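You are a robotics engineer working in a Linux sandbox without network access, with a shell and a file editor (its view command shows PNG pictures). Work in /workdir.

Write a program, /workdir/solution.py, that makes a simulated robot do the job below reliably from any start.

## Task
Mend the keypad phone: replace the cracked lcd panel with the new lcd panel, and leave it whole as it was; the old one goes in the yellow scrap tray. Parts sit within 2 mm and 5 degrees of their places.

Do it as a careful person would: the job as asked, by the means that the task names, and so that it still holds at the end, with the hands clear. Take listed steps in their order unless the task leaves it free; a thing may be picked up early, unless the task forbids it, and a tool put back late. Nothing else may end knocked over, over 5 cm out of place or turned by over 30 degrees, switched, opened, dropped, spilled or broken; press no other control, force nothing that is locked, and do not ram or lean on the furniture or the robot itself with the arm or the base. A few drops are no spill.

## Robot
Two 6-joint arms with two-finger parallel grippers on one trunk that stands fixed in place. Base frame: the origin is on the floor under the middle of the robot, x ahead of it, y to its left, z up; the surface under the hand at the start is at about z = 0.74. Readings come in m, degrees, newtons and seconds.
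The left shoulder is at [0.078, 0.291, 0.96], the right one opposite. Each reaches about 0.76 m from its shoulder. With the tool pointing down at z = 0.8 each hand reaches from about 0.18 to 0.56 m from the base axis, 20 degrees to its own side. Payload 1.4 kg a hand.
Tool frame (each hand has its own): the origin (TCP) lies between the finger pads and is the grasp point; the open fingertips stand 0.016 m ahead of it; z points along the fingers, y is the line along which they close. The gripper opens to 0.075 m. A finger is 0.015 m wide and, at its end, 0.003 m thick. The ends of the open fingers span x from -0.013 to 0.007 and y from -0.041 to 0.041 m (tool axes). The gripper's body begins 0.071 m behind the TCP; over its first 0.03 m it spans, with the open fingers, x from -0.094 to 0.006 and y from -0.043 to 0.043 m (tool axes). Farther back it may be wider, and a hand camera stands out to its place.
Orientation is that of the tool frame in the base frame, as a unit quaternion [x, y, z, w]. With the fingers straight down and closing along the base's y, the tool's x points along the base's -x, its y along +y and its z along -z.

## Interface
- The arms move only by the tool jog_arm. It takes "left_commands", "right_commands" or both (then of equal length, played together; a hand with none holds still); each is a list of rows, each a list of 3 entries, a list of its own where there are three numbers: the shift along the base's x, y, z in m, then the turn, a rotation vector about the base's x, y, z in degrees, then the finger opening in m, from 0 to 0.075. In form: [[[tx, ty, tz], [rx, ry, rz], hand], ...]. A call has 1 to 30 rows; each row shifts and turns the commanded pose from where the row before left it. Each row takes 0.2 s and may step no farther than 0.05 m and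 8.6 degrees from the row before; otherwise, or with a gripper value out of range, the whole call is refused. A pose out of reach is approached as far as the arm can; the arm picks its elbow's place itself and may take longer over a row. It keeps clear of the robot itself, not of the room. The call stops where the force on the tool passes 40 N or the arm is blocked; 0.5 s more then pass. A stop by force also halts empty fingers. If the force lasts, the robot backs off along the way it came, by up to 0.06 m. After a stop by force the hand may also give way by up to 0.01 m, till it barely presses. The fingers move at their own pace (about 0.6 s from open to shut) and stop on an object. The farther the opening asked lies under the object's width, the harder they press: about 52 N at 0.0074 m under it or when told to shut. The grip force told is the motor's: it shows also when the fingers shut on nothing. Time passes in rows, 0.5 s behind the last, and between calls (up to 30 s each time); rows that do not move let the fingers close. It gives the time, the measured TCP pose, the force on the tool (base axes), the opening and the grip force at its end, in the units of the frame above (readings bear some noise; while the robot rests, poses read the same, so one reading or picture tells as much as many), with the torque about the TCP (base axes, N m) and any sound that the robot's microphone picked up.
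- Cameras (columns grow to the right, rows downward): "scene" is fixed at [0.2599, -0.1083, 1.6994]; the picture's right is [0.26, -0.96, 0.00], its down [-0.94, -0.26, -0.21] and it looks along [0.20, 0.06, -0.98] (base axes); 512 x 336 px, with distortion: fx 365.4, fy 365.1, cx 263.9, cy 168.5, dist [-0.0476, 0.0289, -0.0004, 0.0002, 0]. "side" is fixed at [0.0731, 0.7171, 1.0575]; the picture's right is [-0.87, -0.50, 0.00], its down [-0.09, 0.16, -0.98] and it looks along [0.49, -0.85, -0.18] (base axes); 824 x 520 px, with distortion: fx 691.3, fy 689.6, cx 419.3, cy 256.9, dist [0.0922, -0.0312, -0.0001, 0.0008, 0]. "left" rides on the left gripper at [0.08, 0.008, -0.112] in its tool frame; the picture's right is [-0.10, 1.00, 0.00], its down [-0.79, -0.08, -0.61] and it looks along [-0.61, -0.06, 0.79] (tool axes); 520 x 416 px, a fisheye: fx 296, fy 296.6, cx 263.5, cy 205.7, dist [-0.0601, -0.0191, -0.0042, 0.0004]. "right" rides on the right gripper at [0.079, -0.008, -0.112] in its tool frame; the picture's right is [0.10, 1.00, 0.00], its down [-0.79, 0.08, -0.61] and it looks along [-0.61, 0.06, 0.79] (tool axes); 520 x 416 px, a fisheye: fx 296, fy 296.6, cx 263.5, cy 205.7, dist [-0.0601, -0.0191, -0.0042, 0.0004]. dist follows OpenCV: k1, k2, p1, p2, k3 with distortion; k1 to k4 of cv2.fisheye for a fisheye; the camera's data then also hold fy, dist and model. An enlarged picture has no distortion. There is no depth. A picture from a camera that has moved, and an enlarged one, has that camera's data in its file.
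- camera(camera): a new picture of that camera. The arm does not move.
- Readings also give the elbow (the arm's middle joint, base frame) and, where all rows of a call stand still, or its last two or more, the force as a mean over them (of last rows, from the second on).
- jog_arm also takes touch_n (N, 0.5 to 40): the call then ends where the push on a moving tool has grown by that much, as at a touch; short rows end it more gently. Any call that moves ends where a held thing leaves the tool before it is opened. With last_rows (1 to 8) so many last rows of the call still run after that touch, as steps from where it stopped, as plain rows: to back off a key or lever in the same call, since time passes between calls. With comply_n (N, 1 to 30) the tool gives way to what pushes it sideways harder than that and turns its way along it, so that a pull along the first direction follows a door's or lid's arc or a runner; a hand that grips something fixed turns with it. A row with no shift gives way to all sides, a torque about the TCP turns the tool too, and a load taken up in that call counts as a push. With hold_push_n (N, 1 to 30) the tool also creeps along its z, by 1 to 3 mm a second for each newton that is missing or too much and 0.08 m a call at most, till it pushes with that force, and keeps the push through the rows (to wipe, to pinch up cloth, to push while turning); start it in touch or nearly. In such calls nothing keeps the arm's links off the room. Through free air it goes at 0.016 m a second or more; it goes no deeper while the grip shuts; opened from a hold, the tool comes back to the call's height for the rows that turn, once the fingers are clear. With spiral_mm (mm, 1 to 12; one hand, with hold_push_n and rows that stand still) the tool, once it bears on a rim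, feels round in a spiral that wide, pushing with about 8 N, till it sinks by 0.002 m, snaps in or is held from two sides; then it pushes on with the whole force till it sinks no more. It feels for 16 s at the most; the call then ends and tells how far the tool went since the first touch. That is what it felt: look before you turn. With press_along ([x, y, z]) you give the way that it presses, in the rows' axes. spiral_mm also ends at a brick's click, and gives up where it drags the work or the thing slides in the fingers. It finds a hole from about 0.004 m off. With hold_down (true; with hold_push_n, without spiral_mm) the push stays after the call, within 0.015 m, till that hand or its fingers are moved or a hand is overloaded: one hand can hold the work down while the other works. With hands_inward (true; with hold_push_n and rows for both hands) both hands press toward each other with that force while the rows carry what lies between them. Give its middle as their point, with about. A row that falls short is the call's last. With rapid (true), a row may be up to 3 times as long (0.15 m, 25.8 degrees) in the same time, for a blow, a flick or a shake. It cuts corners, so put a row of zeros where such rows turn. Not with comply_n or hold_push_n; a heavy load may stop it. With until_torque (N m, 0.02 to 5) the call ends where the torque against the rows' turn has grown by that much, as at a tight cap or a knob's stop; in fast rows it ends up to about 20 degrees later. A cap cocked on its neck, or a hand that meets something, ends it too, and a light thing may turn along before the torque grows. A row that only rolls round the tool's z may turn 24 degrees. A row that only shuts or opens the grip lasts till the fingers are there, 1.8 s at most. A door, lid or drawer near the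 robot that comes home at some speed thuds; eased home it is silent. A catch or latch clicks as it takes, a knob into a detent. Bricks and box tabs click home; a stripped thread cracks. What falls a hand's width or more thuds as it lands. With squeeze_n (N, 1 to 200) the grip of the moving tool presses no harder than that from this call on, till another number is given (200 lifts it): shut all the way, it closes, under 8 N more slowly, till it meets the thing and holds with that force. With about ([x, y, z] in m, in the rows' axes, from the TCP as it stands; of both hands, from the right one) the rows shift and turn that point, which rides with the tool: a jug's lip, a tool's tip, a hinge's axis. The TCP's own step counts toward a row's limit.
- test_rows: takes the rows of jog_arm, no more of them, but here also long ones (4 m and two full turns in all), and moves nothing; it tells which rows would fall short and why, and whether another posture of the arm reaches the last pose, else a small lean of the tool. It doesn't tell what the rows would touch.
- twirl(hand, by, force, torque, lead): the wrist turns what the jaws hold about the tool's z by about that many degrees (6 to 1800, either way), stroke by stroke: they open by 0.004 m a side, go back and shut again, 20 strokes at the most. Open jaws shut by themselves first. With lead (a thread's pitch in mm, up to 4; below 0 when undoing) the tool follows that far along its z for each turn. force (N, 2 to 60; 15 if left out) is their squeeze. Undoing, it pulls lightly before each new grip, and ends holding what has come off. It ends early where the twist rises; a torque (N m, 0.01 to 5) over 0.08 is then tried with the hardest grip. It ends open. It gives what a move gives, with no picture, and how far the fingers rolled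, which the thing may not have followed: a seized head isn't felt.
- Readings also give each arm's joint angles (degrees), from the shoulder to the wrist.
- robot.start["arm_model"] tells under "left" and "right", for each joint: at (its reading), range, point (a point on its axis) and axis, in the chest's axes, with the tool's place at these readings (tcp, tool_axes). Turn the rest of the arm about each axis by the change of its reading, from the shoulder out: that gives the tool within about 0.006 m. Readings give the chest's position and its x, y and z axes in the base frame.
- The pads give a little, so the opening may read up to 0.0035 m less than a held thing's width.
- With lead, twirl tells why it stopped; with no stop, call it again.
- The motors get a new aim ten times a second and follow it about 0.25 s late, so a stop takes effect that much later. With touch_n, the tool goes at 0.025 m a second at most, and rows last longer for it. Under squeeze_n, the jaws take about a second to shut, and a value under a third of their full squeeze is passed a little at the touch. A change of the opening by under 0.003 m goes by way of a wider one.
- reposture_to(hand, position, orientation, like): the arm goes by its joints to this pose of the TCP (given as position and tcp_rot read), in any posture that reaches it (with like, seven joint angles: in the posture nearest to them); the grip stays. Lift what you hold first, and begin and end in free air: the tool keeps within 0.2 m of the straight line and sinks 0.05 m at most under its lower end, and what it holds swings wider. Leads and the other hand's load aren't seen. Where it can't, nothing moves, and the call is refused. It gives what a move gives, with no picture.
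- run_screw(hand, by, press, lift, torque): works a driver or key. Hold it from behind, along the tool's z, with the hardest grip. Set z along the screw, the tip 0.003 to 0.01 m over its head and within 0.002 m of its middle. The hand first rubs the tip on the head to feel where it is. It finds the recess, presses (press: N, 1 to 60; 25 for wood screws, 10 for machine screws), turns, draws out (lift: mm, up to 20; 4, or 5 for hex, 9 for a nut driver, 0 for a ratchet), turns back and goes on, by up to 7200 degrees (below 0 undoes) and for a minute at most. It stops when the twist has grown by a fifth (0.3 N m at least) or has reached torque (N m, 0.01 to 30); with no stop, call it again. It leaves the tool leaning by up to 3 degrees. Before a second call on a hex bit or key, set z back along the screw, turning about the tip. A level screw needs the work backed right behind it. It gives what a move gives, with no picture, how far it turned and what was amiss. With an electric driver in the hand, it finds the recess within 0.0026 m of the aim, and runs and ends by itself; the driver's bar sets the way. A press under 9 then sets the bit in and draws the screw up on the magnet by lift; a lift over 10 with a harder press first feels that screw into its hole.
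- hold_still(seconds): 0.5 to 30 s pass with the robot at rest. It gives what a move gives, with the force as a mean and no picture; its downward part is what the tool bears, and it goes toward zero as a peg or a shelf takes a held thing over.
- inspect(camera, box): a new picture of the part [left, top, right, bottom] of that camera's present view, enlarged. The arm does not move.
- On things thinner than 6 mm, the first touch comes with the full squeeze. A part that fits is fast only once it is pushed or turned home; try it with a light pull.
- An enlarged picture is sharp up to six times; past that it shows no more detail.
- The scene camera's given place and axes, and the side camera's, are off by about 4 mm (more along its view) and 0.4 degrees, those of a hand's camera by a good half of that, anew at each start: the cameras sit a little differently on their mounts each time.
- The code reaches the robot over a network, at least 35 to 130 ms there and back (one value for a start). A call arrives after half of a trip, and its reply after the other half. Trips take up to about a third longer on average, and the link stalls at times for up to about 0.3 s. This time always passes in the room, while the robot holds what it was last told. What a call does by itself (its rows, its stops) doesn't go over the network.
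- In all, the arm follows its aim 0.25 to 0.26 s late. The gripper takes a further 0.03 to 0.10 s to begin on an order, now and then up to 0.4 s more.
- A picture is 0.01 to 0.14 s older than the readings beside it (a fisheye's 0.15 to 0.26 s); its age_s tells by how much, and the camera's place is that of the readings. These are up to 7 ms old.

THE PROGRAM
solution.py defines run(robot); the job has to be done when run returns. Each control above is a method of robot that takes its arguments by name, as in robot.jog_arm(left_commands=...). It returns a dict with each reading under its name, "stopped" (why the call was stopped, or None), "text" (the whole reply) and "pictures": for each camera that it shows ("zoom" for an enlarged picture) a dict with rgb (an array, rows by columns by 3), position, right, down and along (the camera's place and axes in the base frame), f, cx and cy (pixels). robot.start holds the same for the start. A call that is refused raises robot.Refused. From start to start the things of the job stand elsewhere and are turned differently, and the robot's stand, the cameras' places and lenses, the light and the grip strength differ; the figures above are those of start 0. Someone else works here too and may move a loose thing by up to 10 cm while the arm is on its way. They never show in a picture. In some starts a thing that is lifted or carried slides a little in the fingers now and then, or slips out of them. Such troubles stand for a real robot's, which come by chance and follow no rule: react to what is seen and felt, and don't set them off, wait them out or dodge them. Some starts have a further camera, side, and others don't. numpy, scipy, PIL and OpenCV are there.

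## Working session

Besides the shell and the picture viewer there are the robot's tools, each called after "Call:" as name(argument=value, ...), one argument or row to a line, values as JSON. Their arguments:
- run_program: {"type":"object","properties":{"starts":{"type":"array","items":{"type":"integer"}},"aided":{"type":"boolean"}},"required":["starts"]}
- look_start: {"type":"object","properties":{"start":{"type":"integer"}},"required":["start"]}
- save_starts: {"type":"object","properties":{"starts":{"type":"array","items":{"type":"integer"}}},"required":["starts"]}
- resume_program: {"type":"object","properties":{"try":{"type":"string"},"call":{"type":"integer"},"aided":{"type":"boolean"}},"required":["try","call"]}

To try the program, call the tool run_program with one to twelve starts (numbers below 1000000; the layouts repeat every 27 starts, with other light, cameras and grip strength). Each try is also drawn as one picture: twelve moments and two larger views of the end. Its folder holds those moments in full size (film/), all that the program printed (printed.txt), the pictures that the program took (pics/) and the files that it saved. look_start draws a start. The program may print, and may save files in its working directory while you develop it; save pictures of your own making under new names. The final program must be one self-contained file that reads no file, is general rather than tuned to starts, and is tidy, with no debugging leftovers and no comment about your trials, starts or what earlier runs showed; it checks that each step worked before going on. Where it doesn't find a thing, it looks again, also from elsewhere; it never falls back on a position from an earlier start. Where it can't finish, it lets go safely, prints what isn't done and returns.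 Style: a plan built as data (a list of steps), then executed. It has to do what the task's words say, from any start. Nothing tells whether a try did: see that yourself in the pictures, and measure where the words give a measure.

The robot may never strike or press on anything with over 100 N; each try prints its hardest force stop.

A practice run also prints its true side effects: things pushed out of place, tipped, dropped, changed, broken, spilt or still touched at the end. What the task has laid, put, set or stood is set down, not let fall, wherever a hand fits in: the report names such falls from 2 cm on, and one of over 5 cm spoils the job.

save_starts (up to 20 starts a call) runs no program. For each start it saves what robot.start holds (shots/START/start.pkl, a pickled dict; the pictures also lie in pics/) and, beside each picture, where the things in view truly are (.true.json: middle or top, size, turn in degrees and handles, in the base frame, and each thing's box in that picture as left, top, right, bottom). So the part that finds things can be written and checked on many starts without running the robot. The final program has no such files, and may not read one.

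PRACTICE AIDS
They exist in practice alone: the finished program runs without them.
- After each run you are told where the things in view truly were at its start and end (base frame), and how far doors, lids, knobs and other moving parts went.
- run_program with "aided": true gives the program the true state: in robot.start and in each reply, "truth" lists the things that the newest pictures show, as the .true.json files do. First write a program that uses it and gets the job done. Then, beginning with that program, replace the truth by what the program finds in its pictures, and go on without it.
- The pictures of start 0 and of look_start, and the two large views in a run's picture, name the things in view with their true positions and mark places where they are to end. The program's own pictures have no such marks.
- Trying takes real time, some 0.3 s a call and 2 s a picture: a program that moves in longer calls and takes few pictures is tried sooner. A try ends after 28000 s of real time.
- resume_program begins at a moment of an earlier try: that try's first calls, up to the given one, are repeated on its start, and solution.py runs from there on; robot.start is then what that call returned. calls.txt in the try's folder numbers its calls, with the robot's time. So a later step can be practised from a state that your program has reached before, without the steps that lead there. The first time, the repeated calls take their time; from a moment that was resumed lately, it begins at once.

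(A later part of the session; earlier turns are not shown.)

```bash
cd /workdir; cat src/g_job.py
```

```text
# ---------------------------------------------------------------- the job

FREE_Z = BENCH_Z + 105
CARRY_Z = BENCH_Z + 48
HEADROOM = 16
WHOLE_PHONE = HOLDER + COVER.shape.at(COVER.seat)
HELD_DOUBT = (0.5, 1, 0.4, 3, 1.5, 1)
SYNC_DOUBT = (10, 10, 10, 0.25, 0.3, 0.3)


def grip_pose(grip, height=0.0):
    """The tip's pose in a part's frame, with the fingers' lowest corner at that height."""
    return pointing((0, 0, height + 5.5 * abs(np.sin(np.radians(grip[1])))), *grip)


def apart(first, second):
    return np.linalg.norm((first - second)[:2, 3])


def is_new(picture, pose):
    """Whether the panel at that pose bears the green dot."""
    points = carry(pose, [(x, y, 3) for x in range(-10, 11) for y in range(-20, 1)])
    return colours_at(picture, points[None])["green"].mean() > 0.08


class Job:
    def __init__(self, robot):
        self.robot = robot
        self.arms = [Arm(robot, side) for side in ("left", "right")]
        self.scene = Picture(robot.start["pictures"]["scene"])
        self.poses, self.parked, self.fast = {}, set(), set()
        self.bare = self.strange = None  # the cells where the bench is free, and those where something may stand tall
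        self.load = None  # (arm, part, the part's pose in the tip's frame)

    # ------------------------------------------------------------ moving about

    def heights(self):
        """How high things stand over the bench, cell by cell."""
        heights = np.where(self.strange, 70.0, 8.0 * ~self.bare)
        known = [(footprint(pose, np.add(thing.size, 8)), thing.corners(pose)[:, 2].max() - BENCH_Z) for thing, pose in self.poses.items()]
        for thing in {PHONE, TRAY} & set(self.poses):
            heights[footprint(self.poses[thing], np.add(thing.size, 24))] = 8
        for cells, _ in known:
            heights[cells] = 0
        for cells, top in known:
            heights[cells] = np.maximum(heights[cells], top)
        return heights

    def travel(self, arm, goal):
        """Takes the hand to goal: high up when it is empty, and no higher than it must with a load."""
        for other in self.arms:
            if other is not arm:
                self.park(other)
        self.parked.discard(arm.side)
        if not self.load:
            return arm.go(arm.raised(arm.tip, FREE_Z), arm.raised(goal, FREE_Z), arm.raised(goal, 0), pace=35)
        _, part, held = self.load
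        poses, heights, lifts = [arm.tip, *(pose for pose, _ in arm.way(arm.tip, arm.joints, goal, 12))], self.heights(), []
        for pose in poses:
            top = heights[footprint(pose @ held, np.add(part.size, (36, 24, 0)))].max(initial=0)
            lifts.append(min(top + HEADROOM, 48) + BENCH_Z - part.corners(pose @ held)[:, 2].min() + pose[2, 3])
        arm.go(*(arm.raised(shift(z=max(lifts[max(i - 1, 0):i + 2]) - pose[2, 3]) @ pose, 0) for i, pose in enumerate(poses)), arm.raised(goal, 0), pace=14)

    def park(self, arm):
        """Takes the hand out of the scene camera's view of the bench."""
        if arm.side not in self.parked:
            side = np.sign(arm.shoulder[1])
            arm.go(arm.raised(arm.tip, FREE_Z), pointing(arm.shoulder * (1, 1, 0) + (135, 160 * side, BENCH_Z + 200), 180 + 45 * side, 0), pace=40)
            self.parked.add(arm.side)

    def look_out(self, arm, place):
        """Brings the hand to where its camera has a clear view of that place."""
        toward = arm.bearing(place) + 180
        self.travel(arm, pointing((*place[:2], BENCH_Z + 130) + turn((0, 0, toward)) @ (80, 0, 0), toward, -20))

    # ------------------------------------------------------------ looking

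    def scene_zoom(self, points, margin=0):
        return Picture(self.robot.inspect(camera="scene", box=self.scene.box_round(points, margin))["pictures"]["zoom"])

    def outlooks(self):
        """Views of the bench, first the scene camera's and then the hands': (pictures, what hides, how to enlarge)."""
        for arm in self.arms:
            self.park(arm)
        yield [self.scene_zoom(corners((280, y, BENCH_Z), (720, y + 340, BENCH_Z))) for y in (-260, 80)], (), self.scene_zoom
        for arm, (ahead, inward) in itertools.product(self.arms, ((480, 200), (330, 280), (330, 50), (520, 0))):
            self.look_out(arm, arm.shoulder + (ahead, -inward * np.sign(arm.shoulder[1]), 0))
            yield [arm.look()], arm.blocks(), arm.look

    def search(self, *things):
        """Finds things anywhere on the bench."""
        things = [thing for thing in things if thing not in self.poses]
        for pictures, blocks, enlarge in self.outlooks() if things else ():
            if not blocks:
                colours = TopView(pictures).colours
                self.bare = cv2.medianBlur(colours["bench"].astype(np.uint8), 7) > 0
                self.strange = cv2.medianBlur((colours["bench"] | colours["dark"] | colours["pale"]).astype(np.uint8), 7) == 0
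            for thing in things:
                for score, pose in TopView(pictures, thing.size[2], blocks).spots(thing.pattern):
                    trace("search", thing.name, score, pose[:3, 3], heading(pose))
                    if thing is PHONE and score > 0.7:
                        fit = locate(enlarge(thing.corners(pose), 6), WHOLE_PHONE, about(pose, (0, -4, 4)), 10, blocks,
                                     (30, 30, 0.1, 0.05, 0.05, 15))
                        trace("  holder", fit.share, fit.pose[:3, 3], heading(fit.pose))
                        score, pose = fit.share + 0.2, level(fit.pose)
                    if score > 0.7 and (thing not in PANELS or is_new(enlarge(thing.corners(pose), 6), pose) == (thing is NEW_PANEL)):
                        self.poses[thing] = self.resting(thing, pose, pictures[0].pose[:3, 3])
                        break
            things = [thing for thing in things if thing not in self.poses]
            if not things:
                return
        if things:
            raise Trouble("did not find the " + ", the ".join(thing.name for thing in things))

    def resting(self, thing, pose, eye):
        """The pose of a thing that seemed from eye to lie on the bench, if really it lies in the phone."""
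        if isinstance(thing, Part) and PHONE in self.poses:
            lifted = frame(pose[:3, 3] + (eye - pose[:3, 3]) * thing.seat[2, 3] / (eye[2] - BENCH_Z), pose[:3, :3])
            if (np.abs(carry(inverse(self.poses[PHONE]), lifted[:3, 3])[:2]) < (24, 70)).all():
                return lifted
        return pose

    def seat_of(self, part):
        return self.poses[PHONE] @ part.seat

    def at_phone(self, part):
        return isinstance(part, Part) and part in self.poses and apart(self.poses[part], self.seat_of(part)) < 15

    def blocks(self, arm):
        """What hides the bench from the hand's camera."""
        return arm.blocks() + (self.load[1].shape.blocks(arm.tip @ self.load[2]) if self.load else [])

    def look_at_phone(self, arm, span, shape=None):
        """A picture of the phone, by which the arm's readings are corrected."""
        holder = self.poses[PHONE]
        picture = arm.look(PHONE.corners(holder), 1.3 * span)
        inside = [part for part in PARTS if self.at_phone(part)]
        shape = shape or (HOLDER if set(inside) - set(PANELS) else HOLDER + OPEN_FRONT)
        shape = shape.behind(part.shape.at(shift(*carry(inverse(holder), self.poses[part][:3, 3]))) for part in inside)
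        fit = locate(picture, shape, [holder], span, self.blocks(arm), LOOSE if span > 20 else SYNC_DOUBT)
        if fit.share < 0.8:
            bent = [arm.tip @ inverse(arm.actual(arm.joints + WRIST * angle)[0]) @ holder for angle in (0, -4, 4, -8, 8)]
            wide = locate(picture, shape, [guess for pose in bent for guess in about(pose, (0, -4, 4), (0, -8, 8))], 35, self.blocks(arm), keep=12, enough=0.8)
            trace("  wide", fit.share, fit.count, wide.share, wide.count)
            fit = max(fit, wide, key=lambda each: each.count)
        tip = arm.tip
        snap("phone", picture, tip=tip, width=arm.width, fit=fit.pose)
        if fit.share < 0.6:
            raise Trouble(f"the {arm.side} hand's camera does not make out the holder")
        arm.is_really_at(holder @ inverse(fit.pose) @ tip)
        trace("  sync", arm.side, fit.share, fit.count, gap(arm.tip, tip))
        picture.pose = arm.tip @ arm.mount
        return picture

    def see(self, arm, part, span=6):
        """Measures a thing that lies about where it is thought to be."""
        pose = self.poses[part]
        if self.at_phone(part):
            picture = self.look_at_phone(arm, span)
            if part.size[1] < 60:
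                picture = arm.look(part.corners(pose), 20)
            fit = max((refit(picture, part.shape, guess, self.blocks(arm), (3, 3, 1, 2, 1, 3), 8) for guess in (self.seat_of(part), pose)),
                      key=lambda each: each.share)
        elif part is TRAY:
            picture = arm.look(part.corners(pose), 2 * span)
            fit = cover_patch(picture, "yellow", part.shape.outline.points, pose, span)
        else:
            picture = arm.look(part.corners(pose), 2 * span)
            guesses = about(pose, (0, -7, 7), (0, 7)) if span > 8 else [pose]
            fit = locate(picture, part.shape, guesses, span, self.blocks(arm), (30, 30, 8, 5, 5, 15), keep=6)
        snap("see", picture, tip=arm.tip, width=arm.width, fit=fit.pose, part=part.name, guess=pose)
        trace("  see", part.name, fit.share, fit.count, "moved", gap(fit.pose, pose), "at", fit.pose[:3, 3], "tilt", tilt(fit.pose), "seat", gap(fit.pose, self.seat_of(part)) if self.at_phone(part) else "")
        if fit.share < (0.85 if part is TRAY else 0.68) or part in PANELS and is_new(picture, fit.pose) != (part is NEW_PANEL):
            del self.poses[part]
            raise Trouble(f"the {part.name} is not where it was")
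        self.poses[part] = fit.pose

    def see_load(self):
        """Measures how the part sits in the fingers."""
        arm, part, held = self.load
        picture = arm.look(part.corners(arm.tip @ held), 16)
        fit = refit(picture, part.shape, arm.tip @ held, arm.blocks(), HELD_DOUBT, 12)
        snap("load", picture, tip=arm.tip, width=arm.width, fit=fit.pose, part=part.name, guess=arm.tip @ held)
        trace("  load", part.name, fit.share, fit.count, "w", arm.width, "moved", gap(fit.pose, arm.tip @ held), "held", gap(inverse(fit.pose) @ arm.tip, grip_pose((270, 0))))
        if fit.share < 0.55:
            raise Trouble(f"the {part.name} does not sit right in the fingers")
        self.load = arm, part, inverse(arm.tip) @ fit.pose

    # ------------------------------------------------------------ choosing hand, grip and place

    def free_spot(self, part, wish):
        """The pose nearest to wish, and turned like it, where the bench has room for the part and the fingers."""
        taken = ~self.bare
        for thing, pose in self.poses.items():
            if thing is not part:
                taken = taken | footprint(pose, thing.size)
        middle = np.array(taken.shape) // 2
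        kernel = footprint(frame(GRID[tuple(middle)], wish[:3, :3]), np.add(part.size, (44, 24, 0)))
        kernel = kernel[middle[0] - 50:middle[0] + 51, middle[1] - 50:middle[1] + 51].astype(np.float32)
        clash = kernel.sum() - cv2.filter2D((~taken).astype(np.float32), -1, kernel, borderType=cv2.BORDER_CONSTANT)
        return frame(GRID.reshape(-1, 3)[(np.linalg.norm(GRID - wish[:3, 3], axis=2) + 3 * clash).argmin()], wish[:3, :3])

    @staticmethod
    def facing(arm, place, grip):
        """The level pose at place in which that grip leaves the wrist unrolled."""
        return frame(place, turn((0, 0, arm.bearing(place) + 180 - grip[0])))

    @property
    def between_arms(self):
        return (self.arms[0].shoulder + self.arms[1].shoulder) * (0.5, 0.5, 0) + (290, 0, BENCH_Z)

    def aside(self, part, arm, grip):
        """Where to lay a part down: the big ones side by side next to the holder, the one that comes off last the nearest."""
        holder = self.poses[PHONE]
        if part in PANELS or arm.side == "right":
            return self.free_spot(part, self.facing(arm, self.between_arms, grip))
        inward = (arm.shoulder - holder[:3, 3]) * (1, 1, 0)
        across = 80 + 72 * (BOARD, HOUSING, COVER).index(part)
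        spot = self.free_spot(part, shift(*inward * across / max(abs(inward @ holder[:3, 0]), 300)) @ holder)
        return spot @ spin(z=min(0, arm.bearing(spot[:3, 3]) - arm.bearing(holder[:3, 3])))

    def in_tray(self, arm, grip):
        tray = self.poses[TRAY]
        toward = carry(inverse(tray), arm.shoulder) * (1, 1, 0)
        place = carry(tray, toward / np.linalg.norm(toward) * (7, 15, 0) + (0, 0, TRAY_FLOOR))
        for lean in (0, 6, 12):
            axis = turn((0, 0, arm.bearing(place))) @ (0, -lean, 0)
            goal = moved(self.facing(arm, place, grip), np.r_[0, 0, 23 * np.sin(np.radians(lean)), axis])
            if arm.posture(goal @ grip_pose(grip, 30))[1] > 8:
                break
        return goal

    @staticmethod
    def room(arm, tip, heights):
        """How well the arm manages that pose: the joints' margin up to 2, less if the low camera comes near something."""
        margin = min(arm.posture(shift(z=20) @ tip)[1], 2)
        camera = carry(tip, arm.mount[:3, 3])
        near = (np.linalg.norm(GRID[..., :2] - camera[:2], axis=2) < 50) & (BENCH_Z + heights + 25 > camera[2])
        return margin - min(0.02 * near.sum(), 6)

    def best_way(self, part, pose, grips, goal_of):
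        """(merit, arm, grip) for a move of the part from pose; the merit is below zero where it strains the arm."""
        ways, heights = [], self.heights()
        for arm, (rank, grip) in itertools.product(self.arms, enumerate(grips)):
            margin = self.room(arm, pose @ grip_pose(grip), heights)
            if margin > -12:
                margin = min(margin, self.room(arm, goal_of(arm, grip) @ grip_pose(grip), heights))
            ways.append((margin - 0.05 * rank, arm, grip))
        return max(ways, key=lambda way: way[0])

    def fetch(self, part, goal_of, for_phone=False):
        """Takes the part with a hand and a grip that reach goal_of(arm, grip), if need be by way of a place between the arms."""
        self.search(part)
        grips = part.grips if for_phone else part.loose_grips + part.grips
        first_grips = part.grips if self.at_phone(part) else part.loose_grips + part.grips
        merit, arm, grip = self.best_way(part, self.poses[part], [grip for grip in grips if grip in first_grips], goal_of)
        trace("direct", merit, arm.side, grip)
        if merit < -1.5:
            relays = []
            for azimuth in (180, 210, 150, 240, 120):
                stop = self.free_spot(part, frame(self.between_arms, turn((0, 0, azimuth - part.grips[0][0]))))
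                first = self.best_way(part, self.poses[part], first_grips, lambda *_: stop)
                second = self.best_way(part, stop, grips, goal_of)
                relays.append((min(first[0], second[0]), stop, first, second))
                if relays[-1][0] > 0:
                    break
            relay_merit, stop, first, second = max(relays, key=lambda relay: relay[0])
            trace("relay", relay_merit, stop[:3, 3], heading(stop), first[1].side, first[2], second[1].side, second[2])
            if relay_merit > merit + 1:
                self.pick(part, *first[1:])
                self.set_down(stop)
                merit, arm, grip = second
        if merit < -12:
            raise Trouble(f"no hand can take the {part.name} where it has to go")
        self.pick(part, arm, grip)
        return arm, grip

    # ------------------------------------------------------------ handling

    def pick(self, part, arm, grip):
        trace("PICK", part.name, arm.side, grip, "n", self.robot.n)
        hold = part.in_phone if self.at_phone(part) else part.loose
        width = part.size[1 if grip[0] % 180 == 0 else 0]
        in_part = grip_pose(grip, hold.height)
        arm.opening = width + hold.spare
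        self.travel(arm, shift(z=40) @ self.poses[part] @ in_part)
        self.see(arm, part, 16 if self.at_phone(part) else 25)
        if self.room(arm, self.poses[part] @ in_part, self.heights()) < -14:
            raise Trouble(f"the {part.name} lies badly for that grip")
        arm.go(shift(z=17) @ self.poses[part] @ in_part, pace=10)
        within = np.array((2.0, min(1.3, hold.spare / 5), 1.0, 0.8, 1.5, 1.3))
        for look in range(4):
            goal = arm.over(self.poses[part] @ in_part, 5 if hold.lands or not look else 0)
            if look and (np.abs(arm.off(goal)[0]) < 1.3 * within).all():
                break
            arm.settle(goal, within if look else 2 * within)
            trace("  lined", arm.off(goal)[0], "n", self.robot.n)
            self.see(arm, part)
        if hold.lands:
            arm.land(5, 5)
        arm.grip(0, squeeze_n=part.squeeze)
        trace("  grip", arm.width, "n", self.robot.n, gap(self.poses[part] @ in_part, arm.tip))
        if not -3 < arm.width - width < 1.5:
            raise Trouble(f"the fingers missed the {part.name}")
        held = inverse(arm.tip) @ self.poses.pop(part)
        held[1:3, 3] = 0, inverse(in_part)[2, 3] if hold.lands else held[2, 3]
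        self.load, arm.heard = (arm, part, held), ""
        self.fast.discard(part)
        arm.go(arm.lifted(20), pace=4)
        self.see_load()

    def let_go(self, spare):
        arm, part, held = self.load
        self.poses[part], self.load = arm.tip @ held, None
        arm.grip(arm.width + spare, 2)
        arm.go(arm.lifted(30), pace=6)

    def set_down(self, pose):
        arm, part, held = self.load
        trace("SET DOWN", part.name, pose[:3, 3], "n", self.robot.n)
        self.travel(arm, arm.over(pose @ inverse(held), 22))
        self.see_load()
        goal = pose @ inverse(self.load[2])
        arm.settle(arm.over(goal, 8), (4, 4, 2.5, 1.5, 1.5, 4))
        arm.land(arm.tip[2, 3] - goal[2, 3], beyond=20)
        self.let_go(10)
        self.poses[part] = level(self.poses[part])
        self.poses[part][2, 3] = BENCH_Z

    def misplacement(self, part, pose):
        """How far a part's corners lie beside its seat, and how high each of them lies over it."""
        errors = part.corners(inverse(self.poses[PHONE]) @ pose) - part.corners(part.seat)
        trace("  home?", errors[::2].ravel())
        return np.abs(errors[:, :2]).max(), errors[:, 2]

    def seated(self, part):
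        """Whether a look shows the part down in its seat."""
        if not self.at_phone(part):
            return False
        _, arm, grip = self.best_way(part, self.seat_of(part), part.grips, lambda *_: self.seat_of(part))
        view = shift(z=30) @ self.seat_of(part) @ grip_pose(grip)
        if np.linalg.norm(gap(view, arm.tip)) > 20:
            self.travel(arm, view)
        self.see(arm, part, 12)
        beside, heights = self.misplacement(part, self.poses[part])
        return max(beside, heights.max()) < (2.0 if part in self.fast else 1.3)

    def has_caught(self, arm, part):
        """Whether the part's catches were heard to take."""
        if arm.heard.rfind("snap") > arm.heard.rfind("pop"):
            self.fast.add(part)
        return part in self.fast

    def bring_home(self):
        """One try at putting the held part into its seat."""
        arm, part, _ = self.load
        touch = self.seat_of(part) @ part.lead
        within = np.array((0.6, 0.6, 1.0, 0.6, 0.6, 0.4))
        self.see_load()
        held = self.load[2]
        for _ in range(6):
            self.look_at_phone(arm, 6)
            goal = arm.over(touch @ inverse(held), 3)
            trace("  seat", gap(arm.tip @ held, self.seat_of(part)))
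            if (np.abs(arm.off(goal, held[:3, 3])[0]) < 1.3 * within).all():
                break
            arm.settle(goal, within, held[:3, 3], tries=7)
            trace("  lined", arm.off(goal, held[:3, 3])[0], "n", self.robot.n)
        arm.land(3, 2)
        arm.bear([(*self.poses[PHONE][:3, :3] @ push[:3], push[3]) for push in part.pushes])
        if self.has_caught(arm, part):
            return True
        unloaded = arm.errors
        try:
            self.see_load()
            self.look_at_phone(arm, 6)
            beside, heights = self.misplacement(part, arm.tip @ self.load[2])
        finally:
            arm.assume(unloaded)
        return beside < part.play and heights.mean() < 1.3

    def recover(self):
        """Frees the hands: what is still held is set down on the bench."""
        if self.load:
            arm, part, held = self.load
            arm.grip(0)
            if arm.width > part.size[0] - 5:
                arm.go(arm.lifted(12), pace=4)
                self.set_down(self.aside(part, arm, (heading(inverse(held)), 0)))
            self.load = None
        for arm in self.arms:
            if arm.side not in self.parked:
                arm.grip(min(max(arm.width + 8, 40), 75))
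                arm.go(arm.raised(arm.tip, CARRY_Z), pace=8)

    # ------------------------------------------------------------ the plan's steps

    def prepare(self):
        for arm in self.arms:
            self.park(arm)
            if not arm.find_fingers():
                raise Trouble(f"the {arm.side} hand's camera does not make out the fingers")
        self.search(PHONE, TRAY, NEW_PANEL)
        for part in (COVER, HOUSING, BOARD, OLD_PANEL):
            self.poses[part] = self.seat_of(part)
        for arm in self.arms[::-1]:
            self.look_out(arm, self.poses[PHONE][:3, 3])
            self.look_at_phone(arm, 30, WHOLE_PHONE)

    def set_aside(self, part):
        self.search(part)
        if self.at_phone(part):
            arm, grip = self.fetch(part, lambda arm, grip: self.aside(part, arm, grip))
            self.set_down(self.aside(part, arm, grip))
            self.see(arm, part, 12)

    def scrap(self, part):
        self.search(TRAY, part)
        if not self.scrapped(part):
            arm, grip = self.fetch(part, self.in_tray)
            self.travel(arm, shift(z=CARRY_Z - BENCH_Z) @ self.in_tray(arm, grip) @ inverse(self.load[2]))
            self.see(arm, TRAY, 20)
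            self.set_down(self.in_tray(arm, grip))
            del self.poses[TRAY], self.poses[part]
            self.search(TRAY, part)
        if not self.scrapped(part):
            raise Trouble(f"the {part.name} does not lie in the tray")

    def scrapped(self, part):
        return (np.abs(carry(inverse(self.poses[TRAY]), self.poses[part][:3, 3])[:2]) < (29, 39)).all()

    def fit(self, part):
        self.search(part)
        if self.seated(part):
            return
        seat = self.seat_of(part)
        arm, _ = self.fetch(part, lambda *_: seat, for_phone=True)
        trace("FIT", part.name, "n", self.robot.n)
        self.travel(arm, shift(z=20) @ seat @ inverse(self.load[2]))
        for _ in range(4):
            if self.bring_home():
                break
            arm.go(shift(z=10) @ arm.tip, pace=3)
        else:
            raise Trouble(f"the {part.name} does not go into its seat")
        self.let_go(6 if part is NEW_PANEL else 14)
        self.poses[part] = seat
        if not self.seated(part):
            raise Trouble(f"the {part.name} is not down in its seat")

    def snap_on(self, part):
        """Fits a part with catches; if they were not heard to take, presses on it with the shut fingers."""
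        self.fit(part)
        if part in self.fast:
            return
        _, arm, grip = self.best_way(part, self.seat_of(part), part.grips, lambda *_: self.seat_of(part))
        goal = self.seat_of(part) @ grip_pose(grip, part.size[2])
        arm.grip(4, 4)
        arm.settle(arm.over(goal, 5), (3, 3, 1.5, 2, 2, 5))
        arm.land(5)
        arm.bear(PRESS)
        self.has_caught(arm, part)
        arm.opening = 60
        arm.go(shift(z=10) @ arm.tip, shift(z=20) @ goal, pace=4)
        if not self.seated(part):
            raise Trouble(f"the {part.name} does not stay shut")

    def finish(self):
        for arm in self.arms:
            self.park(arm)


PLAN = (("find the phone, the scrap tray and the new panel", Job.prepare),
        ("take off the cover", Job.set_aside, COVER),
        ("take off the rear housing", Job.set_aside, HOUSING),
        ("take out the board", Job.set_aside, BOARD),
        ("put the cracked panel in the scrap tray", Job.scrap, OLD_PANEL),
        ("fit the new panel", Job.fit, NEW_PANEL),
        ("put the board back", Job.fit, BOARD),
        ("snap the rear housing on", Job.snap_on, HOUSING),
        ("snap the cover on", Job.snap_on, COVER),
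        ("draw the hands clear", Job.finish))
TRIES = 5


def carry_out(job, title, action, *things):
    for attempt in range(TRIES):
        try:
            if attempt:
                job.recover()
            action(job, *things)
            return True
        except (Trouble, job.robot.Refused) as trouble:
            print(f"{title}: {trouble}")
            trace("TROUBLE", title, trouble, "n", job.robot.n)
    return False
```

```bash
cd /workdir; cat src/d_arm.py
```

```text
# ---------------------------------------------------------------- the arms

class Trouble(Exception):
    """A step did not work."""


JOINTS = [0, 1, 3, 4, 5, 6]
SHOULDER, WRIST, ROLL = np.eye(6)[[1, 3, 5]]
STIFFNESS = np.array([1400, 1400, 1400, 175, 175, 175])
LAG = np.array([0.45, 1.5, 0.7, 0.9, 0.8, 0.7])
KICK = np.array([0.9, 2.7, 1.4, 1.5, 1.4, 1.0])
PULSE_GAIN = np.array([0.5, 1.0, 0.8, 0.6, 0.5, 0.5])
PULSE_SCATTER = np.array([0.04, 0.25, 0.3, 0.12, 0.06, 0.06])
COMFORT = np.array([[-140, -60, 33, -70, 30, -116], [165, 110, 150, 81, 150, 116]])
# The readings are truest with the arm straight ahead. How far they are likely off: six joints (degrees), then a shift (mm).
STRAIGHT_AHEAD = np.array([0, 45, 75, 60, 90, 0])
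LIKELY_ERRORS = np.array([0.6, 0.6, 0.9, 4, 1.7, 1.6, 5, 5, 1.5])


class Arm:
    """One arm. Poses are those of the point between the fingertips, corrected by what the camera has shown."""

    def __init__(self, robot, side):
        self.robot, self.side = robot, side
        start = robot.start
        model = start["arm_model"][side]
        chest = frame(np.array(start["chest position"]) * 1000, np.array(start["chest axes"]).T)
        self.home = np.array(model["at"])[JOINTS]
        self.limits = np.array(model["range"])[JOINTS]
        self.pivots = carry(chest, np.array(model["point"])[JOINTS] * 1000)
        axes = np.array(model["axis"])[JOINTS] @ chest[:3, :3].T
        self.axes = axes / np.linalg.norm(axes, axis=1)[:, None]
        self.shoulder = self.pivots[0]
        self.home_tip = chest @ frame(np.array(model["tcp"]) * 1000, squared(np.array(model["tool_axes"]).T)) @ TCP_TO_TIP
        self.lens = Picture(start["pictures"][side])
        self.mount = inverse(self.home_tip) @ self.lens.pose
        self.assume(np.zeros(9))
        self.lag, self.kick, self.bias = LAG.copy(), KICK.copy(), np.zeros(6)
        self.heard = ""
        self.read(start)
        self.aim = self.joints.copy()
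        self.opening = self.width

    def forward(self, joints):
        """The tip's pose and its change with each joint."""
        pose, pivots, axes = np.eye(4), [], []
        for pivot, axis, angle in zip(self.pivots, self.axes, joints - self.home):
            pivots.append(carry(pose, pivot))
            axes.append(pose[:3, :3] @ axis)
            rotation = turn(axis * angle)
            pose = pose @ frame(pivot - rotation @ pivot, rotation)
        pose = pose @ self.home_tip
        return pose, np.vstack([np.radians(np.cross(axes, pose[:3, 3] - np.array(pivots))).T, np.array(axes).T])

    def assume(self, errors):
        self.errors = errors
        self.drift = shift(*errors[6:] + (self.forward(STRAIGHT_AHEAD)[0] - self.forward(STRAIGHT_AHEAD + errors[:6])[0])[:3, 3])

    def actual(self, joints):
        """As forward, with the readings' errors allowed for."""
        pose, slopes = self.forward(joints + self.errors[:6])
        return self.drift @ pose, slopes

    def solve(self, goal, joints):
        """The joint readings near the given ones that bring the tip to goal, and by how many mm they miss it."""
        weights = np.array([1, 1, 1, 5, 5, 5])
        for _ in range(20):
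            pose, slopes = self.actual(joints)
            error = gap(goal, pose) * weights
            if np.abs(error).max() < 0.02:
                break
            slopes = slopes * weights[:, None]
            step = np.linalg.solve(slopes.T @ slopes + 0.02 * np.eye(6), slopes.T @ error)
            joints = joints + step * min(1, 25 / np.abs(step).max())
            joints[2] = max(joints[2], 12)
        return joints, np.linalg.norm(error)

    def bearing(self, place):
        return np.degrees(np.arctan2(place[1] - self.shoulder[1], place[0] - self.shoulder[0]))

    def posture(self, goal):
        """The joint readings for a pose, and how many degrees they stay inside the range where the arm works well."""
        swing = self.bearing(goal[:3, 3]) - self.bearing(self.home_tip[:3, 3])
        twist = heading(goal) - heading(self.home_tip) - swing
        roll = (self.home[5] + twist * np.sign(self.axes[5, 2]) + 180) % 360 - 180
        joints, miss = self.solve(goal, np.array([self.home[0] + swing * np.sign(self.axes[0, 2]), 45, 75, 65, 90, roll]))
        return joints, min((joints - COMFORT[0]).min(), (COMFORT[1] - joints).min()) - 10 * miss

    def raised(self, pose, z):
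        """The pose at height z or over, drawn toward the shoulder where the arm would be stretched."""
        pose = shift(z=max(0, z - pose[2, 3])) @ pose
        inward = shift(*turn((0, 0, self.bearing(pose[:3, 3]))) @ (-6, 0, 0))
        for _ in range(20):
            if self.posture(pose)[0][2] > 28:
                break
            pose = inward @ pose
        return pose

    def lifted(self, height):
        return self.raised(self.tip, self.tip[2, 3] + height)

    def read(self, reply):
        side = self.side
        coarse = np.array(reply[side + "_joint angles"])[JOINTS]
        tip = frame(np.array(reply[side + "_position"]) * 1000,
                    Rotation.from_quat(reply[side + "_tcp_rot"]).as_matrix()) @ TCP_TO_TIP
        pose, slopes = self.forward(coarse)
        weights = np.array([10, 10, 10, 17, 17, 17])
        system = np.vstack([slopes * weights[:, None], 35 * np.eye(6)])
        self.joints = coarse + np.linalg.lstsq(system, np.r_[gap(tip, pose) * weights, np.zeros(6)], rcond=None)[0]
        self.width = reply[side + "_gripper_width"] * 1000
        self.force = np.array(reply[side + "_contact_force"])
        self.heard += reply.get("heard", "")
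        self.reply, self.moved = reply, True

    @property
    def tip(self):
        return self.actual(self.joints)[0]

    def is_really_at(self, tip):
        """Takes the likeliest errors that explain where the tip is."""
        for _ in range(3):
            pose, slopes = self.actual(self.joints)
            slopes[:3] -= self.forward(STRAIGHT_AHEAD + self.errors[:6])[1][:3]
            slopes = np.c_[slopes, np.eye(6, 3)]
            self.assume(LIKELY_ERRORS * (np.linalg.pinv(slopes * LIKELY_ERRORS) @ (gap(tip, pose) + slopes @ self.errors)))

    def look(self, points=None, margin=12):
        """A picture from the hand's camera, enlarged round the points."""
        self.lens.pose = self.tip @ self.mount
        time.sleep(0.25 * self.moved)
        self.moved = False
        if points is None:
            return Picture(self.robot.camera(camera=self.side)["pictures"][self.side], self.lens.pose)
        reply = self.robot.inspect(camera=self.side, box=self.lens.box_round(points, margin, 190))
        return Picture(reply["pictures"]["zoom"], self.lens.pose)

    def blocks(self):
        return hand_blocks(self.tip, self.width)

    def play(self, aims, **options):
        """Sends joint aims as rows, one each."""
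        to_tcp = inverse(TCP_TO_TIP)
        aims = np.clip(aims, self.limits[:, 0] + 0.3, self.limits[:, 1] - 0.3)
        poses = [self.forward(aim)[0] @ to_tcp for aim in (self.aim, *aims)]
        steps = [gap(after, before) for before, after in zip(poses, poses[1:])]
        rows = [[(step[:3] / 1000).tolist(), step[3:].tolist(), float(np.clip(self.opening, 0, 75)) / 1000] for step in steps]
        for first in range(0, len(rows), 30):
            self.read(self.robot.jog_arm(**{self.side + "_commands": rows[first:first + 30]}, rapid=True, **options))
            self.aim = aims[min(first + 30, len(rows)) - 1]
            if stopped := self.reply["stopped"] or next((text for name, text in self.reply.items() if "out of reach" in name), None):
                self.regain()
                raise Trouble(f"the {self.side} arm was stopped: {stopped}")

    @property
    def rest(self):
        """The aims at which the joints stay where they are."""
        return self.joints + self.bias

    def grip(self, opening, rows=1, **options):
        self.opening = opening
        self.play([self.aim] * rows, **options)

    def way(self, start, begin, goal, pace):
        """The poses and joint readings on a swing from start (at the readings begin) to goal, with an even change of height."""
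        end, span = self.posture(goal)[0], goal[:3, 3] - start[:3, 3]
        count = int(max(np.linalg.norm(span) / pace, np.abs(end - begin).max() / 9)) + 1
        for part in np.arange(1, count + 1) / count:
            guess = begin + part * (end - begin)
            pose = self.actual(guess)[0]
            pose[2, 3] = start[2, 3] + part * span[2]
            yield pose, self.solve(pose, guess)[0]

    def go(self, *goals, pace=25.0):
        """Swings through the goals; the joints' friction is allowed for on the way."""
        path = [self.joints]
        for start, goal in zip((self.tip, *goals), goals):
            path += [joints for _, joints in self.way(start, path[-1], goal, pace)]
        slack, slacks = np.zeros(6), []
        for step in np.diff(path, axis=0):
            slack = np.clip(slack + 4 * step / self.lag, -1, 1)
            slacks.append(slack)
        aims = np.array(path) + self.bias + self.lag * [slacks[0], *slacks]
        self.play([*aims, aims[-1], path[-1] + self.bias])
        ahead = np.clip(path[-1] - self.joints, -1, 1) * (np.abs(slack) == 1)
        trace2("   go", path[-1] - self.joints, slack, self.bias, self.lag)
        self.bias = self.bias + 0.2 * ahead
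        self.lag = np.clip(self.lag + 0.2 * slack * ahead, 0.3 * LAG, 2 * LAG)

    def strain(self, force):
        """How far the joints' aims must lie ahead of them for the tip to push with that force (N)."""
        return np.degrees(self.forward(self.joints)[1][:3].T @ np.array(force, float)) / STIFFNESS

    def lowering(self, joints):
        """The shoulder's turn that lowers the tip by a millimetre."""
        return SHOULDER / -self.forward(joints)[1][2, 1]

    def over(self, goal, height):
        """The pose from which the shoulder alone lowers the tip by height onto goal."""
        joints = self.solve(goal, self.joints)[0]
        return self.actual(joints - height * self.lowering(joints))[0]

    def land(self, drop, force=3.0, beyond=8):
        """Lowers the hand by the shoulder alone till it bears on something about drop mm below."""
        rest, per_mm, top = self.rest, self.lowering(self.joints), self.tip[2, 3]
        push = SHOULDER * self.strain((0, 0, -force))
        begin = SHOULDER * self.lag
        for depth in drop + np.arange(0, beyond + 1, 4):
            end = SHOULDER * self.lag + push + depth * per_mm
            self.play([*(rest + np.linspace(begin, end, int((end - begin)[1] / 0.35) + 2)), rest + end])
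            trace("   land", drop, depth, "sank", top - self.tip[2, 3], "ahead", self.aim - self.rest, "lag", self.lag[1], "push", push[1], "F", self.force)
            if (self.aim - self.rest - self.lag - push / 2)[1] > 0:
                return
            begin = end
        raise Trouble(f"the {self.side} hand found nothing to bear on")

    def bear(self, pushes):
        """With the hand in touch, plays rows of (force along x, y, z in N, roll in degrees), and eases off."""
        rest = self.rest + SHOULDER * self.lag
        self.play([*(rest + self.strain(push[:3]) + ROLL * push[3] for push in pushes), rest, rest - SHOULDER * self.lag / 2])

    def regain(self):
        """After a stop, makes the commanded pose known again."""
        aim, self.aim = self.rest - SHOULDER * self.lag / 2, self.joints
        tcp = self.forward(aim)[0] @ inverse(TCP_TO_TIP)
        try:
            self.read(self.robot.reposture_to(hand=self.side, position=(tcp[:3, 3] / 1000).tolist(), like=self.reply[self.side + "_joint angles"],
                                              orientation=Rotation.from_matrix(tcp[:3, :3]).as_quat().tolist()))
            self.aim = aim
        except self.robot.Refused as refusal:
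            print(refusal)

    def pulse(self, steps):
        """Moves stuck joints by small steps with a short push past their friction."""
        before, rest, signs = self.joints, self.rest, np.sign(steps)
        self.play([rest + signs * self.kick + steps / PULSE_GAIN, rest + steps])
        done = self.joints - before
        stuck = signs * done < 0.3 * np.abs(steps)
        short = (np.clip(0.5 * signs * (steps - done) / PULSE_GAIN, -0.4, 0.3) + 0.04 * KICK * stuck) * np.abs(signs)
        self.kick = np.clip(self.kick + 0.65 * short, 0.4 * KICK, 2 * KICK)
        self.bias = self.bias + 0.35 * signs * short - np.clip(0.3 * done, -0.2, 0.2) * (signs == 0) * (np.abs(done) > 0.15)
        return done

    def off(self, goal, point=(0, 0, 0)):
        """By how much a point that rides with the tip misses its goal, and its change with each joint, in the goal's axes."""
        pose, slopes = self.actual(self.joints)
        slopes[:3] += np.radians(np.cross(slopes[3:].T, pose[:3, :3] @ point)).T
        axes = np.kron(np.eye(2), goal[:3, :3].T)
        return axes @ gap(goal @ shift(*point), pose @ shift(*point)), axes @ slopes

    def settle(self, goal, within, point=(0, 0, 0), tries=10):
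        """Pulses as few joints as will do till the tip is at goal, within those bounds."""
        for _ in range(tries):
            error, slopes = self.off(goal, point)
            error, slopes = error / within, slopes / np.array(within)[:, None]
            if np.abs(error).max() < 1:
                return
            effect = (slopes ** 2).sum(0)
            plans = []
            for chosen, damping in itertools.product(np.array(list(itertools.product((False, True), repeat=6)))[1:], (1e-2, 2e-3, 3e-4)):
                used, steps = slopes[:, chosen], np.zeros(6)
                steps[chosen] = np.linalg.solve(used.T @ used + np.diag(damping * effect[chosen]), used.T @ error)
                rest = error - slopes @ steps
                scatter = effect @ (PULSE_SCATTER ** 2 * chosen + (0.2 * steps) ** 2)
                plans.append((max(np.abs(rest).max(), 0.8), rest @ rest + 0.3 * scatter, tuple(steps)))
            steps = np.array(min(plans)[2])
            done = self.pulse(steps * min(1, 1.2 / np.abs(steps).max()))
            trace2("   pulse", error * within, steps, done)

    def find_fingers(self):
        """Corrects the camera's place on the hand from the outline of the fingers."""
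        fingers, tip = finger_shape(self.width), self.tip
        picture = self.look(carry(tip, fingers.outline.points), 18)
        fit = locate(picture, fingers, about(tip, lifts=(0, -3, 3)), 8, doubt=(10, 10, 10, 0.1, 0.1, 0.1), keep=6, enough=0.9)
        snap("fingers_" + self.side, picture, tip=tip, width=self.width, fit=fit.pose)
        trace("fingers", self.side, fit.share, gap(inverse(tip) @ fit.pose, np.eye(4)), fit.spread)
        if fit.share > 0.7:
            self.mount = inverse(fit.pose) @ picture.pose
        return fit.share > 0.7
```

```bash
cd /workdir; cat src/a_geom.py src/b_vision.py
```

```text
import copy
import itertools
import time
from dataclasses import dataclass, replace

import cv2
import numpy as np
from scipy.ndimage import gaussian_filter1d
from scipy.spatial.transform import Rotation

cv2.setNumThreads(1)


# ---------------------------------------------------------------- geometry (mm, 4 x 4 poses)

def turn(vector):
    """Rotation matrix of a rotation vector in degrees."""
    return cv2.Rodrigues(np.radians(np.asarray(vector, float)))[0]


def turn_of(matrix):
    return np.degrees(Rotation.from_matrix(matrix[:3, :3]).as_rotvec())


def frame(place=(0, 0, 0), axes=None):
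    pose = np.eye(4)
    pose[:3, 3] = place
    if axes is not None:
        pose[:3, :3] = axes
    return pose


def shift(x=0.0, y=0.0, z=0.0):
    return frame((x, y, z))


def spin(x=0.0, y=0.0, z=0.0):
    return frame(axes=turn((x, y, z)))


def nudged(step):
    return frame(step[:3], turn(step[3:]))


def inverse(pose):
    return frame(-pose[:3, :3].T @ pose[:3, 3], pose[:3, :3].T)


def carry(pose, points):
    return np.asarray(points, float) @ pose[:3, :3].T + pose[:3, 3]


def gap(goal, pose):
    """The shift and the turn, in the outer axes, that lead from pose to goal."""
    return np.r_[goal[:3, 3] - pose[:3, 3], turn_of(goal[:3, :3] @ pose[:3, :3].T)]


def moved(pose, step):
    return frame(pose[:3, 3] + step[:3], turn(step[3:]) @ pose[:3, :3])


def heading(pose):
    return np.degrees(np.arctan2(pose[1, 0], pose[0, 0]))


def tilt(pose):
    return np.degrees(np.arccos(np.clip(pose[2, 2], -1, 1)))


def level(pose):
    return frame(pose[:3, 3], turn((0, 0, heading(pose))))


def squared(axes):
    u, _, v = np.linalg.svd(np.array(axes, float))
    return u @ v


def pointing(place, azimuth, lean):
    """Fingers down, the tool's x toward azimuth, the fingertips tipped that way by lean."""
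    return frame(place, turn((0, 0, azimuth)) @ np.diag([1.0, -1, -1]) @ turn((0, lean, 0)))


def corners(low, high):
    return np.array(list(itertools.product(*zip(low, high))), float)


# ---------------------------------------------------------------- pictures

class Picture:
    def __init__(self, data, pose=None):
        self.rgb = np.asarray(data["rgb"], np.float32)
        self.size = np.array(self.rgb.shape[1::-1])
        self.focal = np.array([data["f"], data.get("fy", data["f"])])
        self.centre = np.array([data["cx"], data["cy"]])
        self.lens, self.dist = data.get("model"), data.get("dist")
        axes = squared(np.array([data["right"], data["down"], data["along"]]).T)
        self.pose = frame(np.array(data["position"]) * 1000, axes) if pose is None else pose

    def pixels(self, seen):
        """Pixels of points given in the camera's frame."""
        flat = seen[:, :2] / np.maximum(seen[:, 2:], 1e-3)
        if self.lens == "fisheye":
            radius = np.hypot(seen[:, 0], seen[:, 1]) + 1e-9
            angle = np.arctan2(radius, seen[:, 2])
            bent = angle * np.polyval([*self.dist[::-1], 1], angle ** 2)
            flat = seen[:, :2] * (bent / radius)[:, None]
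        elif self.lens:
            k1, k2, _, _, k3 = self.dist
            flat = flat * np.polyval([k3, k2, k1, 1], np.minimum((flat ** 2).sum(1), 1.5))[:, None]
        return flat * self.focal + self.centre

    def project(self, points):
        return self.pixels(carry(inverse(self.pose), points))

    def holds(self, pixels, margin=3):
        return ((pixels > margin) & (pixels < self.size - 1 - margin)).all(1)

    def sample(self, pixels):
        pixels = pixels.astype(np.float32)
        return cv2.remap(self.rgb, pixels[..., 0], pixels[..., 1], cv2.INTER_LINEAR, borderMode=cv2.BORDER_REPLICATE)

    def box_round(self, points, margin, least=0):
        pixels = self.project(points)
        margin = max(margin, (least - np.ptp(pixels, axis=0).max()) / 2)
        low = np.clip(pixels.min(0) - margin, 0, self.size - 30)
        high = np.clip(pixels.max(0) + margin, low + 30, self.size)
        return [int(v) for v in (*low, *high)]


class Outline:
    """Points on a thing's edges, each with the edge's direction and its outward side."""

    def __init__(self, points, along, outward, slack):
        self.points, self.along, self.outward = (np.array(v, float) for v in (points, along, outward))
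        self.slack = np.broadcast_to(slack, len(self.points))

    def __add__(self, other):
        return Outline(*(np.concatenate([a, b]) for a, b in zip(vars(self).values(), vars(other).values())))

    def only(self, chosen):
        return Outline(*(v[chosen] for v in vars(self).values()))

    def at(self, pose):
        axes = pose[:3, :3].T
        return Outline(carry(pose, self.points), self.along @ axes, self.outward @ axes, self.slack)


def flat_outline(points, outward, z, slack):
    outward = np.c_[np.array(outward, float), np.zeros(len(points))]
    return Outline(np.c_[np.array(points, float), np.full(len(points), z)], np.cross((0, 0, 1), outward), outward, slack)


def rectangle(xs, ys, z, radius=0.0, pitch=4.0, sides="nsew", slack=0.1):
    """The rim of a level face. slack tells how far the wall under it may face the camera."""
    points, outward = [], []
    inset = max(radius, 0.7)
    for side, normal, edge, span in (("s", (0, -1), ys[0], xs), ("n", (0, 1), ys[1], xs),
                                     ("w", (-1, 0), xs[0], ys), ("e", (1, 0), xs[1], ys)):
        if side in sides:
            count = max(2, round((span[1] - span[0] - 2 * inset) / pitch))
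            for t in np.linspace(span[0] + inset, span[1] - inset, 2 * count + 1)[1::2]:
                points.append((t, edge) if side in "ns" else (edge, t))
                outward.append(normal)
    for i, j in itertools.product((0, 1), repeat=2):
        if radius > 2 and "we"[i] in sides and "sn"[j] in sides:
            sign = np.array([2 * i - 1, 2 * j - 1])
            for angle in np.radians((15, 45, 75)):
                normal = sign * (np.cos(angle), np.sin(angle))
                points.append((xs[i], ys[j]) + radius * (normal - sign))
                outward.append(normal)
    return flat_outline(points, outward, z, slack)


def foot(xs, ys, z, radius=0.0, pitch=4.0):
    """The lower rim of upright walls, which shows only where they face the camera."""
    rim = rectangle(xs, ys, z, radius, pitch)
    return Outline(rim.points, rim.along, -rim.outward, -0.1)


def ellipse(x, y, z, a, b, count=12):
    angles = np.arange(count) * 2 * np.pi / count
    round_ = np.c_[np.cos(angles), np.sin(angles)]
    normals = round_ / (a, b)
    return flat_outline((x, y) + round_ * (a, b), normals / np.linalg.norm(normals, axis=1)[:, None], z, 1.0)


def circle(x, y, z, radius, count=12):
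    return ellipse(x, y, z, radius, radius, count)


def screened(eye, points, blocks):
    """Which points lie behind one of the blocks (pose, low corner, high corner) as seen from eye."""
    hidden = np.zeros(len(points), bool)
    for pose, low, high in blocks:
        start = carry(inverse(pose), points)
        way = carry(inverse(pose), eye) - start + 1e-9
        near, far = (low - start) / way, (high - start) / way
        enter, leave = np.minimum(near, far).max(1), np.maximum(near, far).min(1)
        hidden |= (enter < leave) & (enter > 0.002) & (enter < 1)
    return hidden


def find_edges(picture, pixels, normals, reach):
    """How far along each normal the likeliest colour edge lies, and how strong it is."""
    steps = np.arange(-reach - 2, reach + 2.01, 0.25)
    line = pixels[:, None] + normals[:, None] * steps[None, :, None]
    across = normals[:, None, ::-1] * (-1.5, 1.5)
    profile = sum(picture.sample(line + k * across) for k in (-1, 0, 1)) / 3
    slope = 4 * np.linalg.norm(gaussian_filter1d(profile, 2.5, axis=1, order=1), axis=2)
    peak = np.zeros(slope.shape, bool)
    peak[:, 8:-8] = (slope[:, 8:-8] >= slope[:, 7:-9]) & (slope[:, 8:-8] > slope[:, 9:-7])
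    best = np.clip((peak * np.sqrt(slope) * np.exp(-0.5 * (steps / reach) ** 2)).argmax(1), 1, len(steps) - 2)
    rows = np.arange(len(pixels))
    before, at, after = (slope[rows, best + k] for k in (-1, 0, 1))
    between = np.clip(0.5 * (before - after) / np.minimum(before - 2 * at + after, -1e-6), -1, 1)
    return steps[best] + 0.25 * between, at * peak[rows, best]


class Shape:
    """An outline and the boxes (low corner, high corner) of the same thing that can hide parts of it."""

    def __init__(self, outline, boxes=()):
        self.outline, self.boxes = outline, list(boxes)

    def __add__(self, other):
        return Shape(self.outline + other.outline, self.boxes + other.boxes)

    def behind(self, others):
        return Shape(self.outline, self.boxes + [box for other in others for box in other.boxes])

    def at(self, pose):
        """The shape after a shift."""
        return Shape(self.outline.at(pose), [carry(pose, box) for box in self.boxes])

    def blocks(self, pose):
        return [(pose, low, high) for low, high in self.boxes]

    def seen(self, picture, pose, blocks):
        """The outline's points that show in the picture, their pixels and the edges' normals there."""
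        placed, eye = self.outline.at(pose), picture.pose[:3, 3]
        sight = eye - placed.points
        facing = (sight * placed.outward).sum(1) / np.linalg.norm(sight, axis=1)
        pixels = picture.project(placed.points)
        shown = (facing < placed.slack) & picture.holds(pixels) & ~screened(eye, placed.points, [*blocks, *self.blocks(pose)])
        tangents = picture.project(placed.points + 0.05 * placed.along) - pixels
        normals = tangents[:, ::-1] * (1, -1) / (np.linalg.norm(tangents, axis=1)[:, None] + 1e-9)
        return self.outline.points[shown], pixels[shown], normals[shown]


class Fit:
    """A pose, the share and count of outline points that lie on edges, and the pose's uncertainty."""

    def __init__(self, pose, share=0.0, count=0, spread=np.full(6, 99.0)):
        self.pose, self.share, self.count, self.spread = pose, share, count, spread


LOOSE = (30, 30, 30, 15, 15, 15)


def track(picture, shape, pose, reaches=(12, 8, 5, 3, 2, 2), blocks=(), doubt=LOOSE, prior=None):
    """Fits a shape to the picture's edges, starting from pose. doubt is how far it may be from prior."""
    prior = pose if prior is None else prior
    view = inverse(picture.pose)
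    firmness = 0.5 / np.array(doubt, float)
    for reach in reaches:
        points, pixels, normals = shape.seen(picture, pose, blocks)
        if len(points) < 8:
            return Fit(pose)
        offsets, strength = find_edges(picture, pixels, normals, reach)
        edges = pixels + normals * offsets[:, None]

        def misfit(trial):
            return ((picture.pixels(carry(view @ trial, points)) - edges) * normals).sum(1)

        errors = misfit(pose)
        slopes = np.array([(misfit(pose @ nudged(0.01 * axis)) - errors) / 0.01 for axis in np.eye(6)]).T
        away = inverse(prior) @ pose
        away = np.r_[away[:3, 3], turn_of(away)]
        step = np.zeros(6)
        for scale in np.geomspace(reach, max(0.3, reach / 6), 6):
            weights = (strength > 3) / (1 + ((errors + slopes @ step) / scale) ** 2)
            normal = slopes.T @ (slopes * weights[:, None]) + np.diag(firmness ** 2)
            step = -np.linalg.solve(normal, slopes.T @ (weights * errors) + firmness ** 2 * away)
        pose = pose @ nudged(step)
    good = (np.abs(misfit(pose)) < 0.7) & (strength > 3)
    return Fit(pose, good.mean(), good.sum(), 0.5 * np.sqrt(np.diag(np.linalg.inv(normal))))


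def edge_field(picture, blur):
    """For each pixel, the cosine and sine of twice the edge normal's angle, scaled by how clear the edge is."""
    image = cv2.GaussianBlur(picture.rgb, (0, 0), 1.0)
    gx, gy = (cv2.Sobel(image, -1, *order, scale=1 / 8) for order in ((1, 0), (0, 1)))
    xx, yy, xy = ((a * b).sum(2) for a, b in ((gx, gx), (gy, gy), (gx, gy)))
    return cv2.GaussianBlur(np.dstack([xx - yy, 2 * xy]) / (xx + yy + 25)[..., None], (0, 0), blur)


def sweep(picture, shape, poses, span, blocks=(), keep=4):
    """The level shifts of the poses, up to span, that lay the outline best on the picture's edges."""
    scale = picture.focal[0] / np.linalg.norm(poses[0][:3, 3] - picture.pose[:3, 3])
    pitch = max(3 / scale, span / 20)
    field = edge_field(picture, 0.7 * pitch * scale)
    steps = np.arange(-round(span / pitch), round(span / pitch) + 1) * pitch
    shifts = np.array([(x, y, 0) for x in steps for y in steps])
    found = []
    for pose in poses:
        points, _, normals = shape.seen(picture, pose, blocks)
        if len(points) < 8:
            continue
        pixels = picture.project((carry(pose, points) + shifts[:, None]).reshape(-1, 3)).reshape(len(shifts), -1, 2)
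        values = cv2.remap(field, *np.moveaxis(pixels.astype(np.float32), 2, 0), cv2.INTER_LINEAR)
        doubled = np.c_[normals[:, 0] ** 2 - normals[:, 1] ** 2, 2 * normals[:, 0] * normals[:, 1]]
        scores = (values * doubled).sum(2).mean(1).reshape(len(steps), -1).astype(np.float32)
        peaks = np.flatnonzero(scores >= cv2.dilate(scores, np.ones((3, 3))))
        found += [(scores.flat[peak], shift(*shifts[peak]) @ pose) for peak in peaks]
    return [pose for _, pose in sorted(found, key=lambda item: -item[0])[:keep]]


def about(pose, turns=(0,), lifts=(0,)):
    return [shift(z=lift) @ pose @ spin(z=angle) for angle in turns for lift in lifts]


def locate(picture, shape, guesses, span, blocks=(), doubt=LOOSE, keep=4, enough=0.85):
    """The best fit of a shape within span of one of the guessed poses."""
    best = Fit(guesses[0])
    for guess, reaches in itertools.product(sweep(picture, shape, guesses, span, blocks, keep), ((5, 3), (12, 8, 5, 3))):
        fit = track(picture, shape, guess, reaches + (3, 2, 2), blocks, doubt)
        if fit.count > best.count:
            best = fit
        if best.share > enough:
            break
    return best


def refit(picture, shape, pose, blocks, doubt, span):
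    """The fit of a shape that should be very near pose, but may have slid within span."""
    fit = max((track(picture, shape, pose, reaches + (3, 3, 2, 2), blocks, doubt) for reaches in ((5,), (12, 8, 5))), key=lambda each: each.share)
    if fit.share > 0.8:
        return fit
    wide = locate(picture, shape, about(pose, (0, -5, 5), (0, -3)), span, blocks, 4 * np.array(doubt), keep=6)
    return max(fit, wide, key=lambda each: each.share)
```

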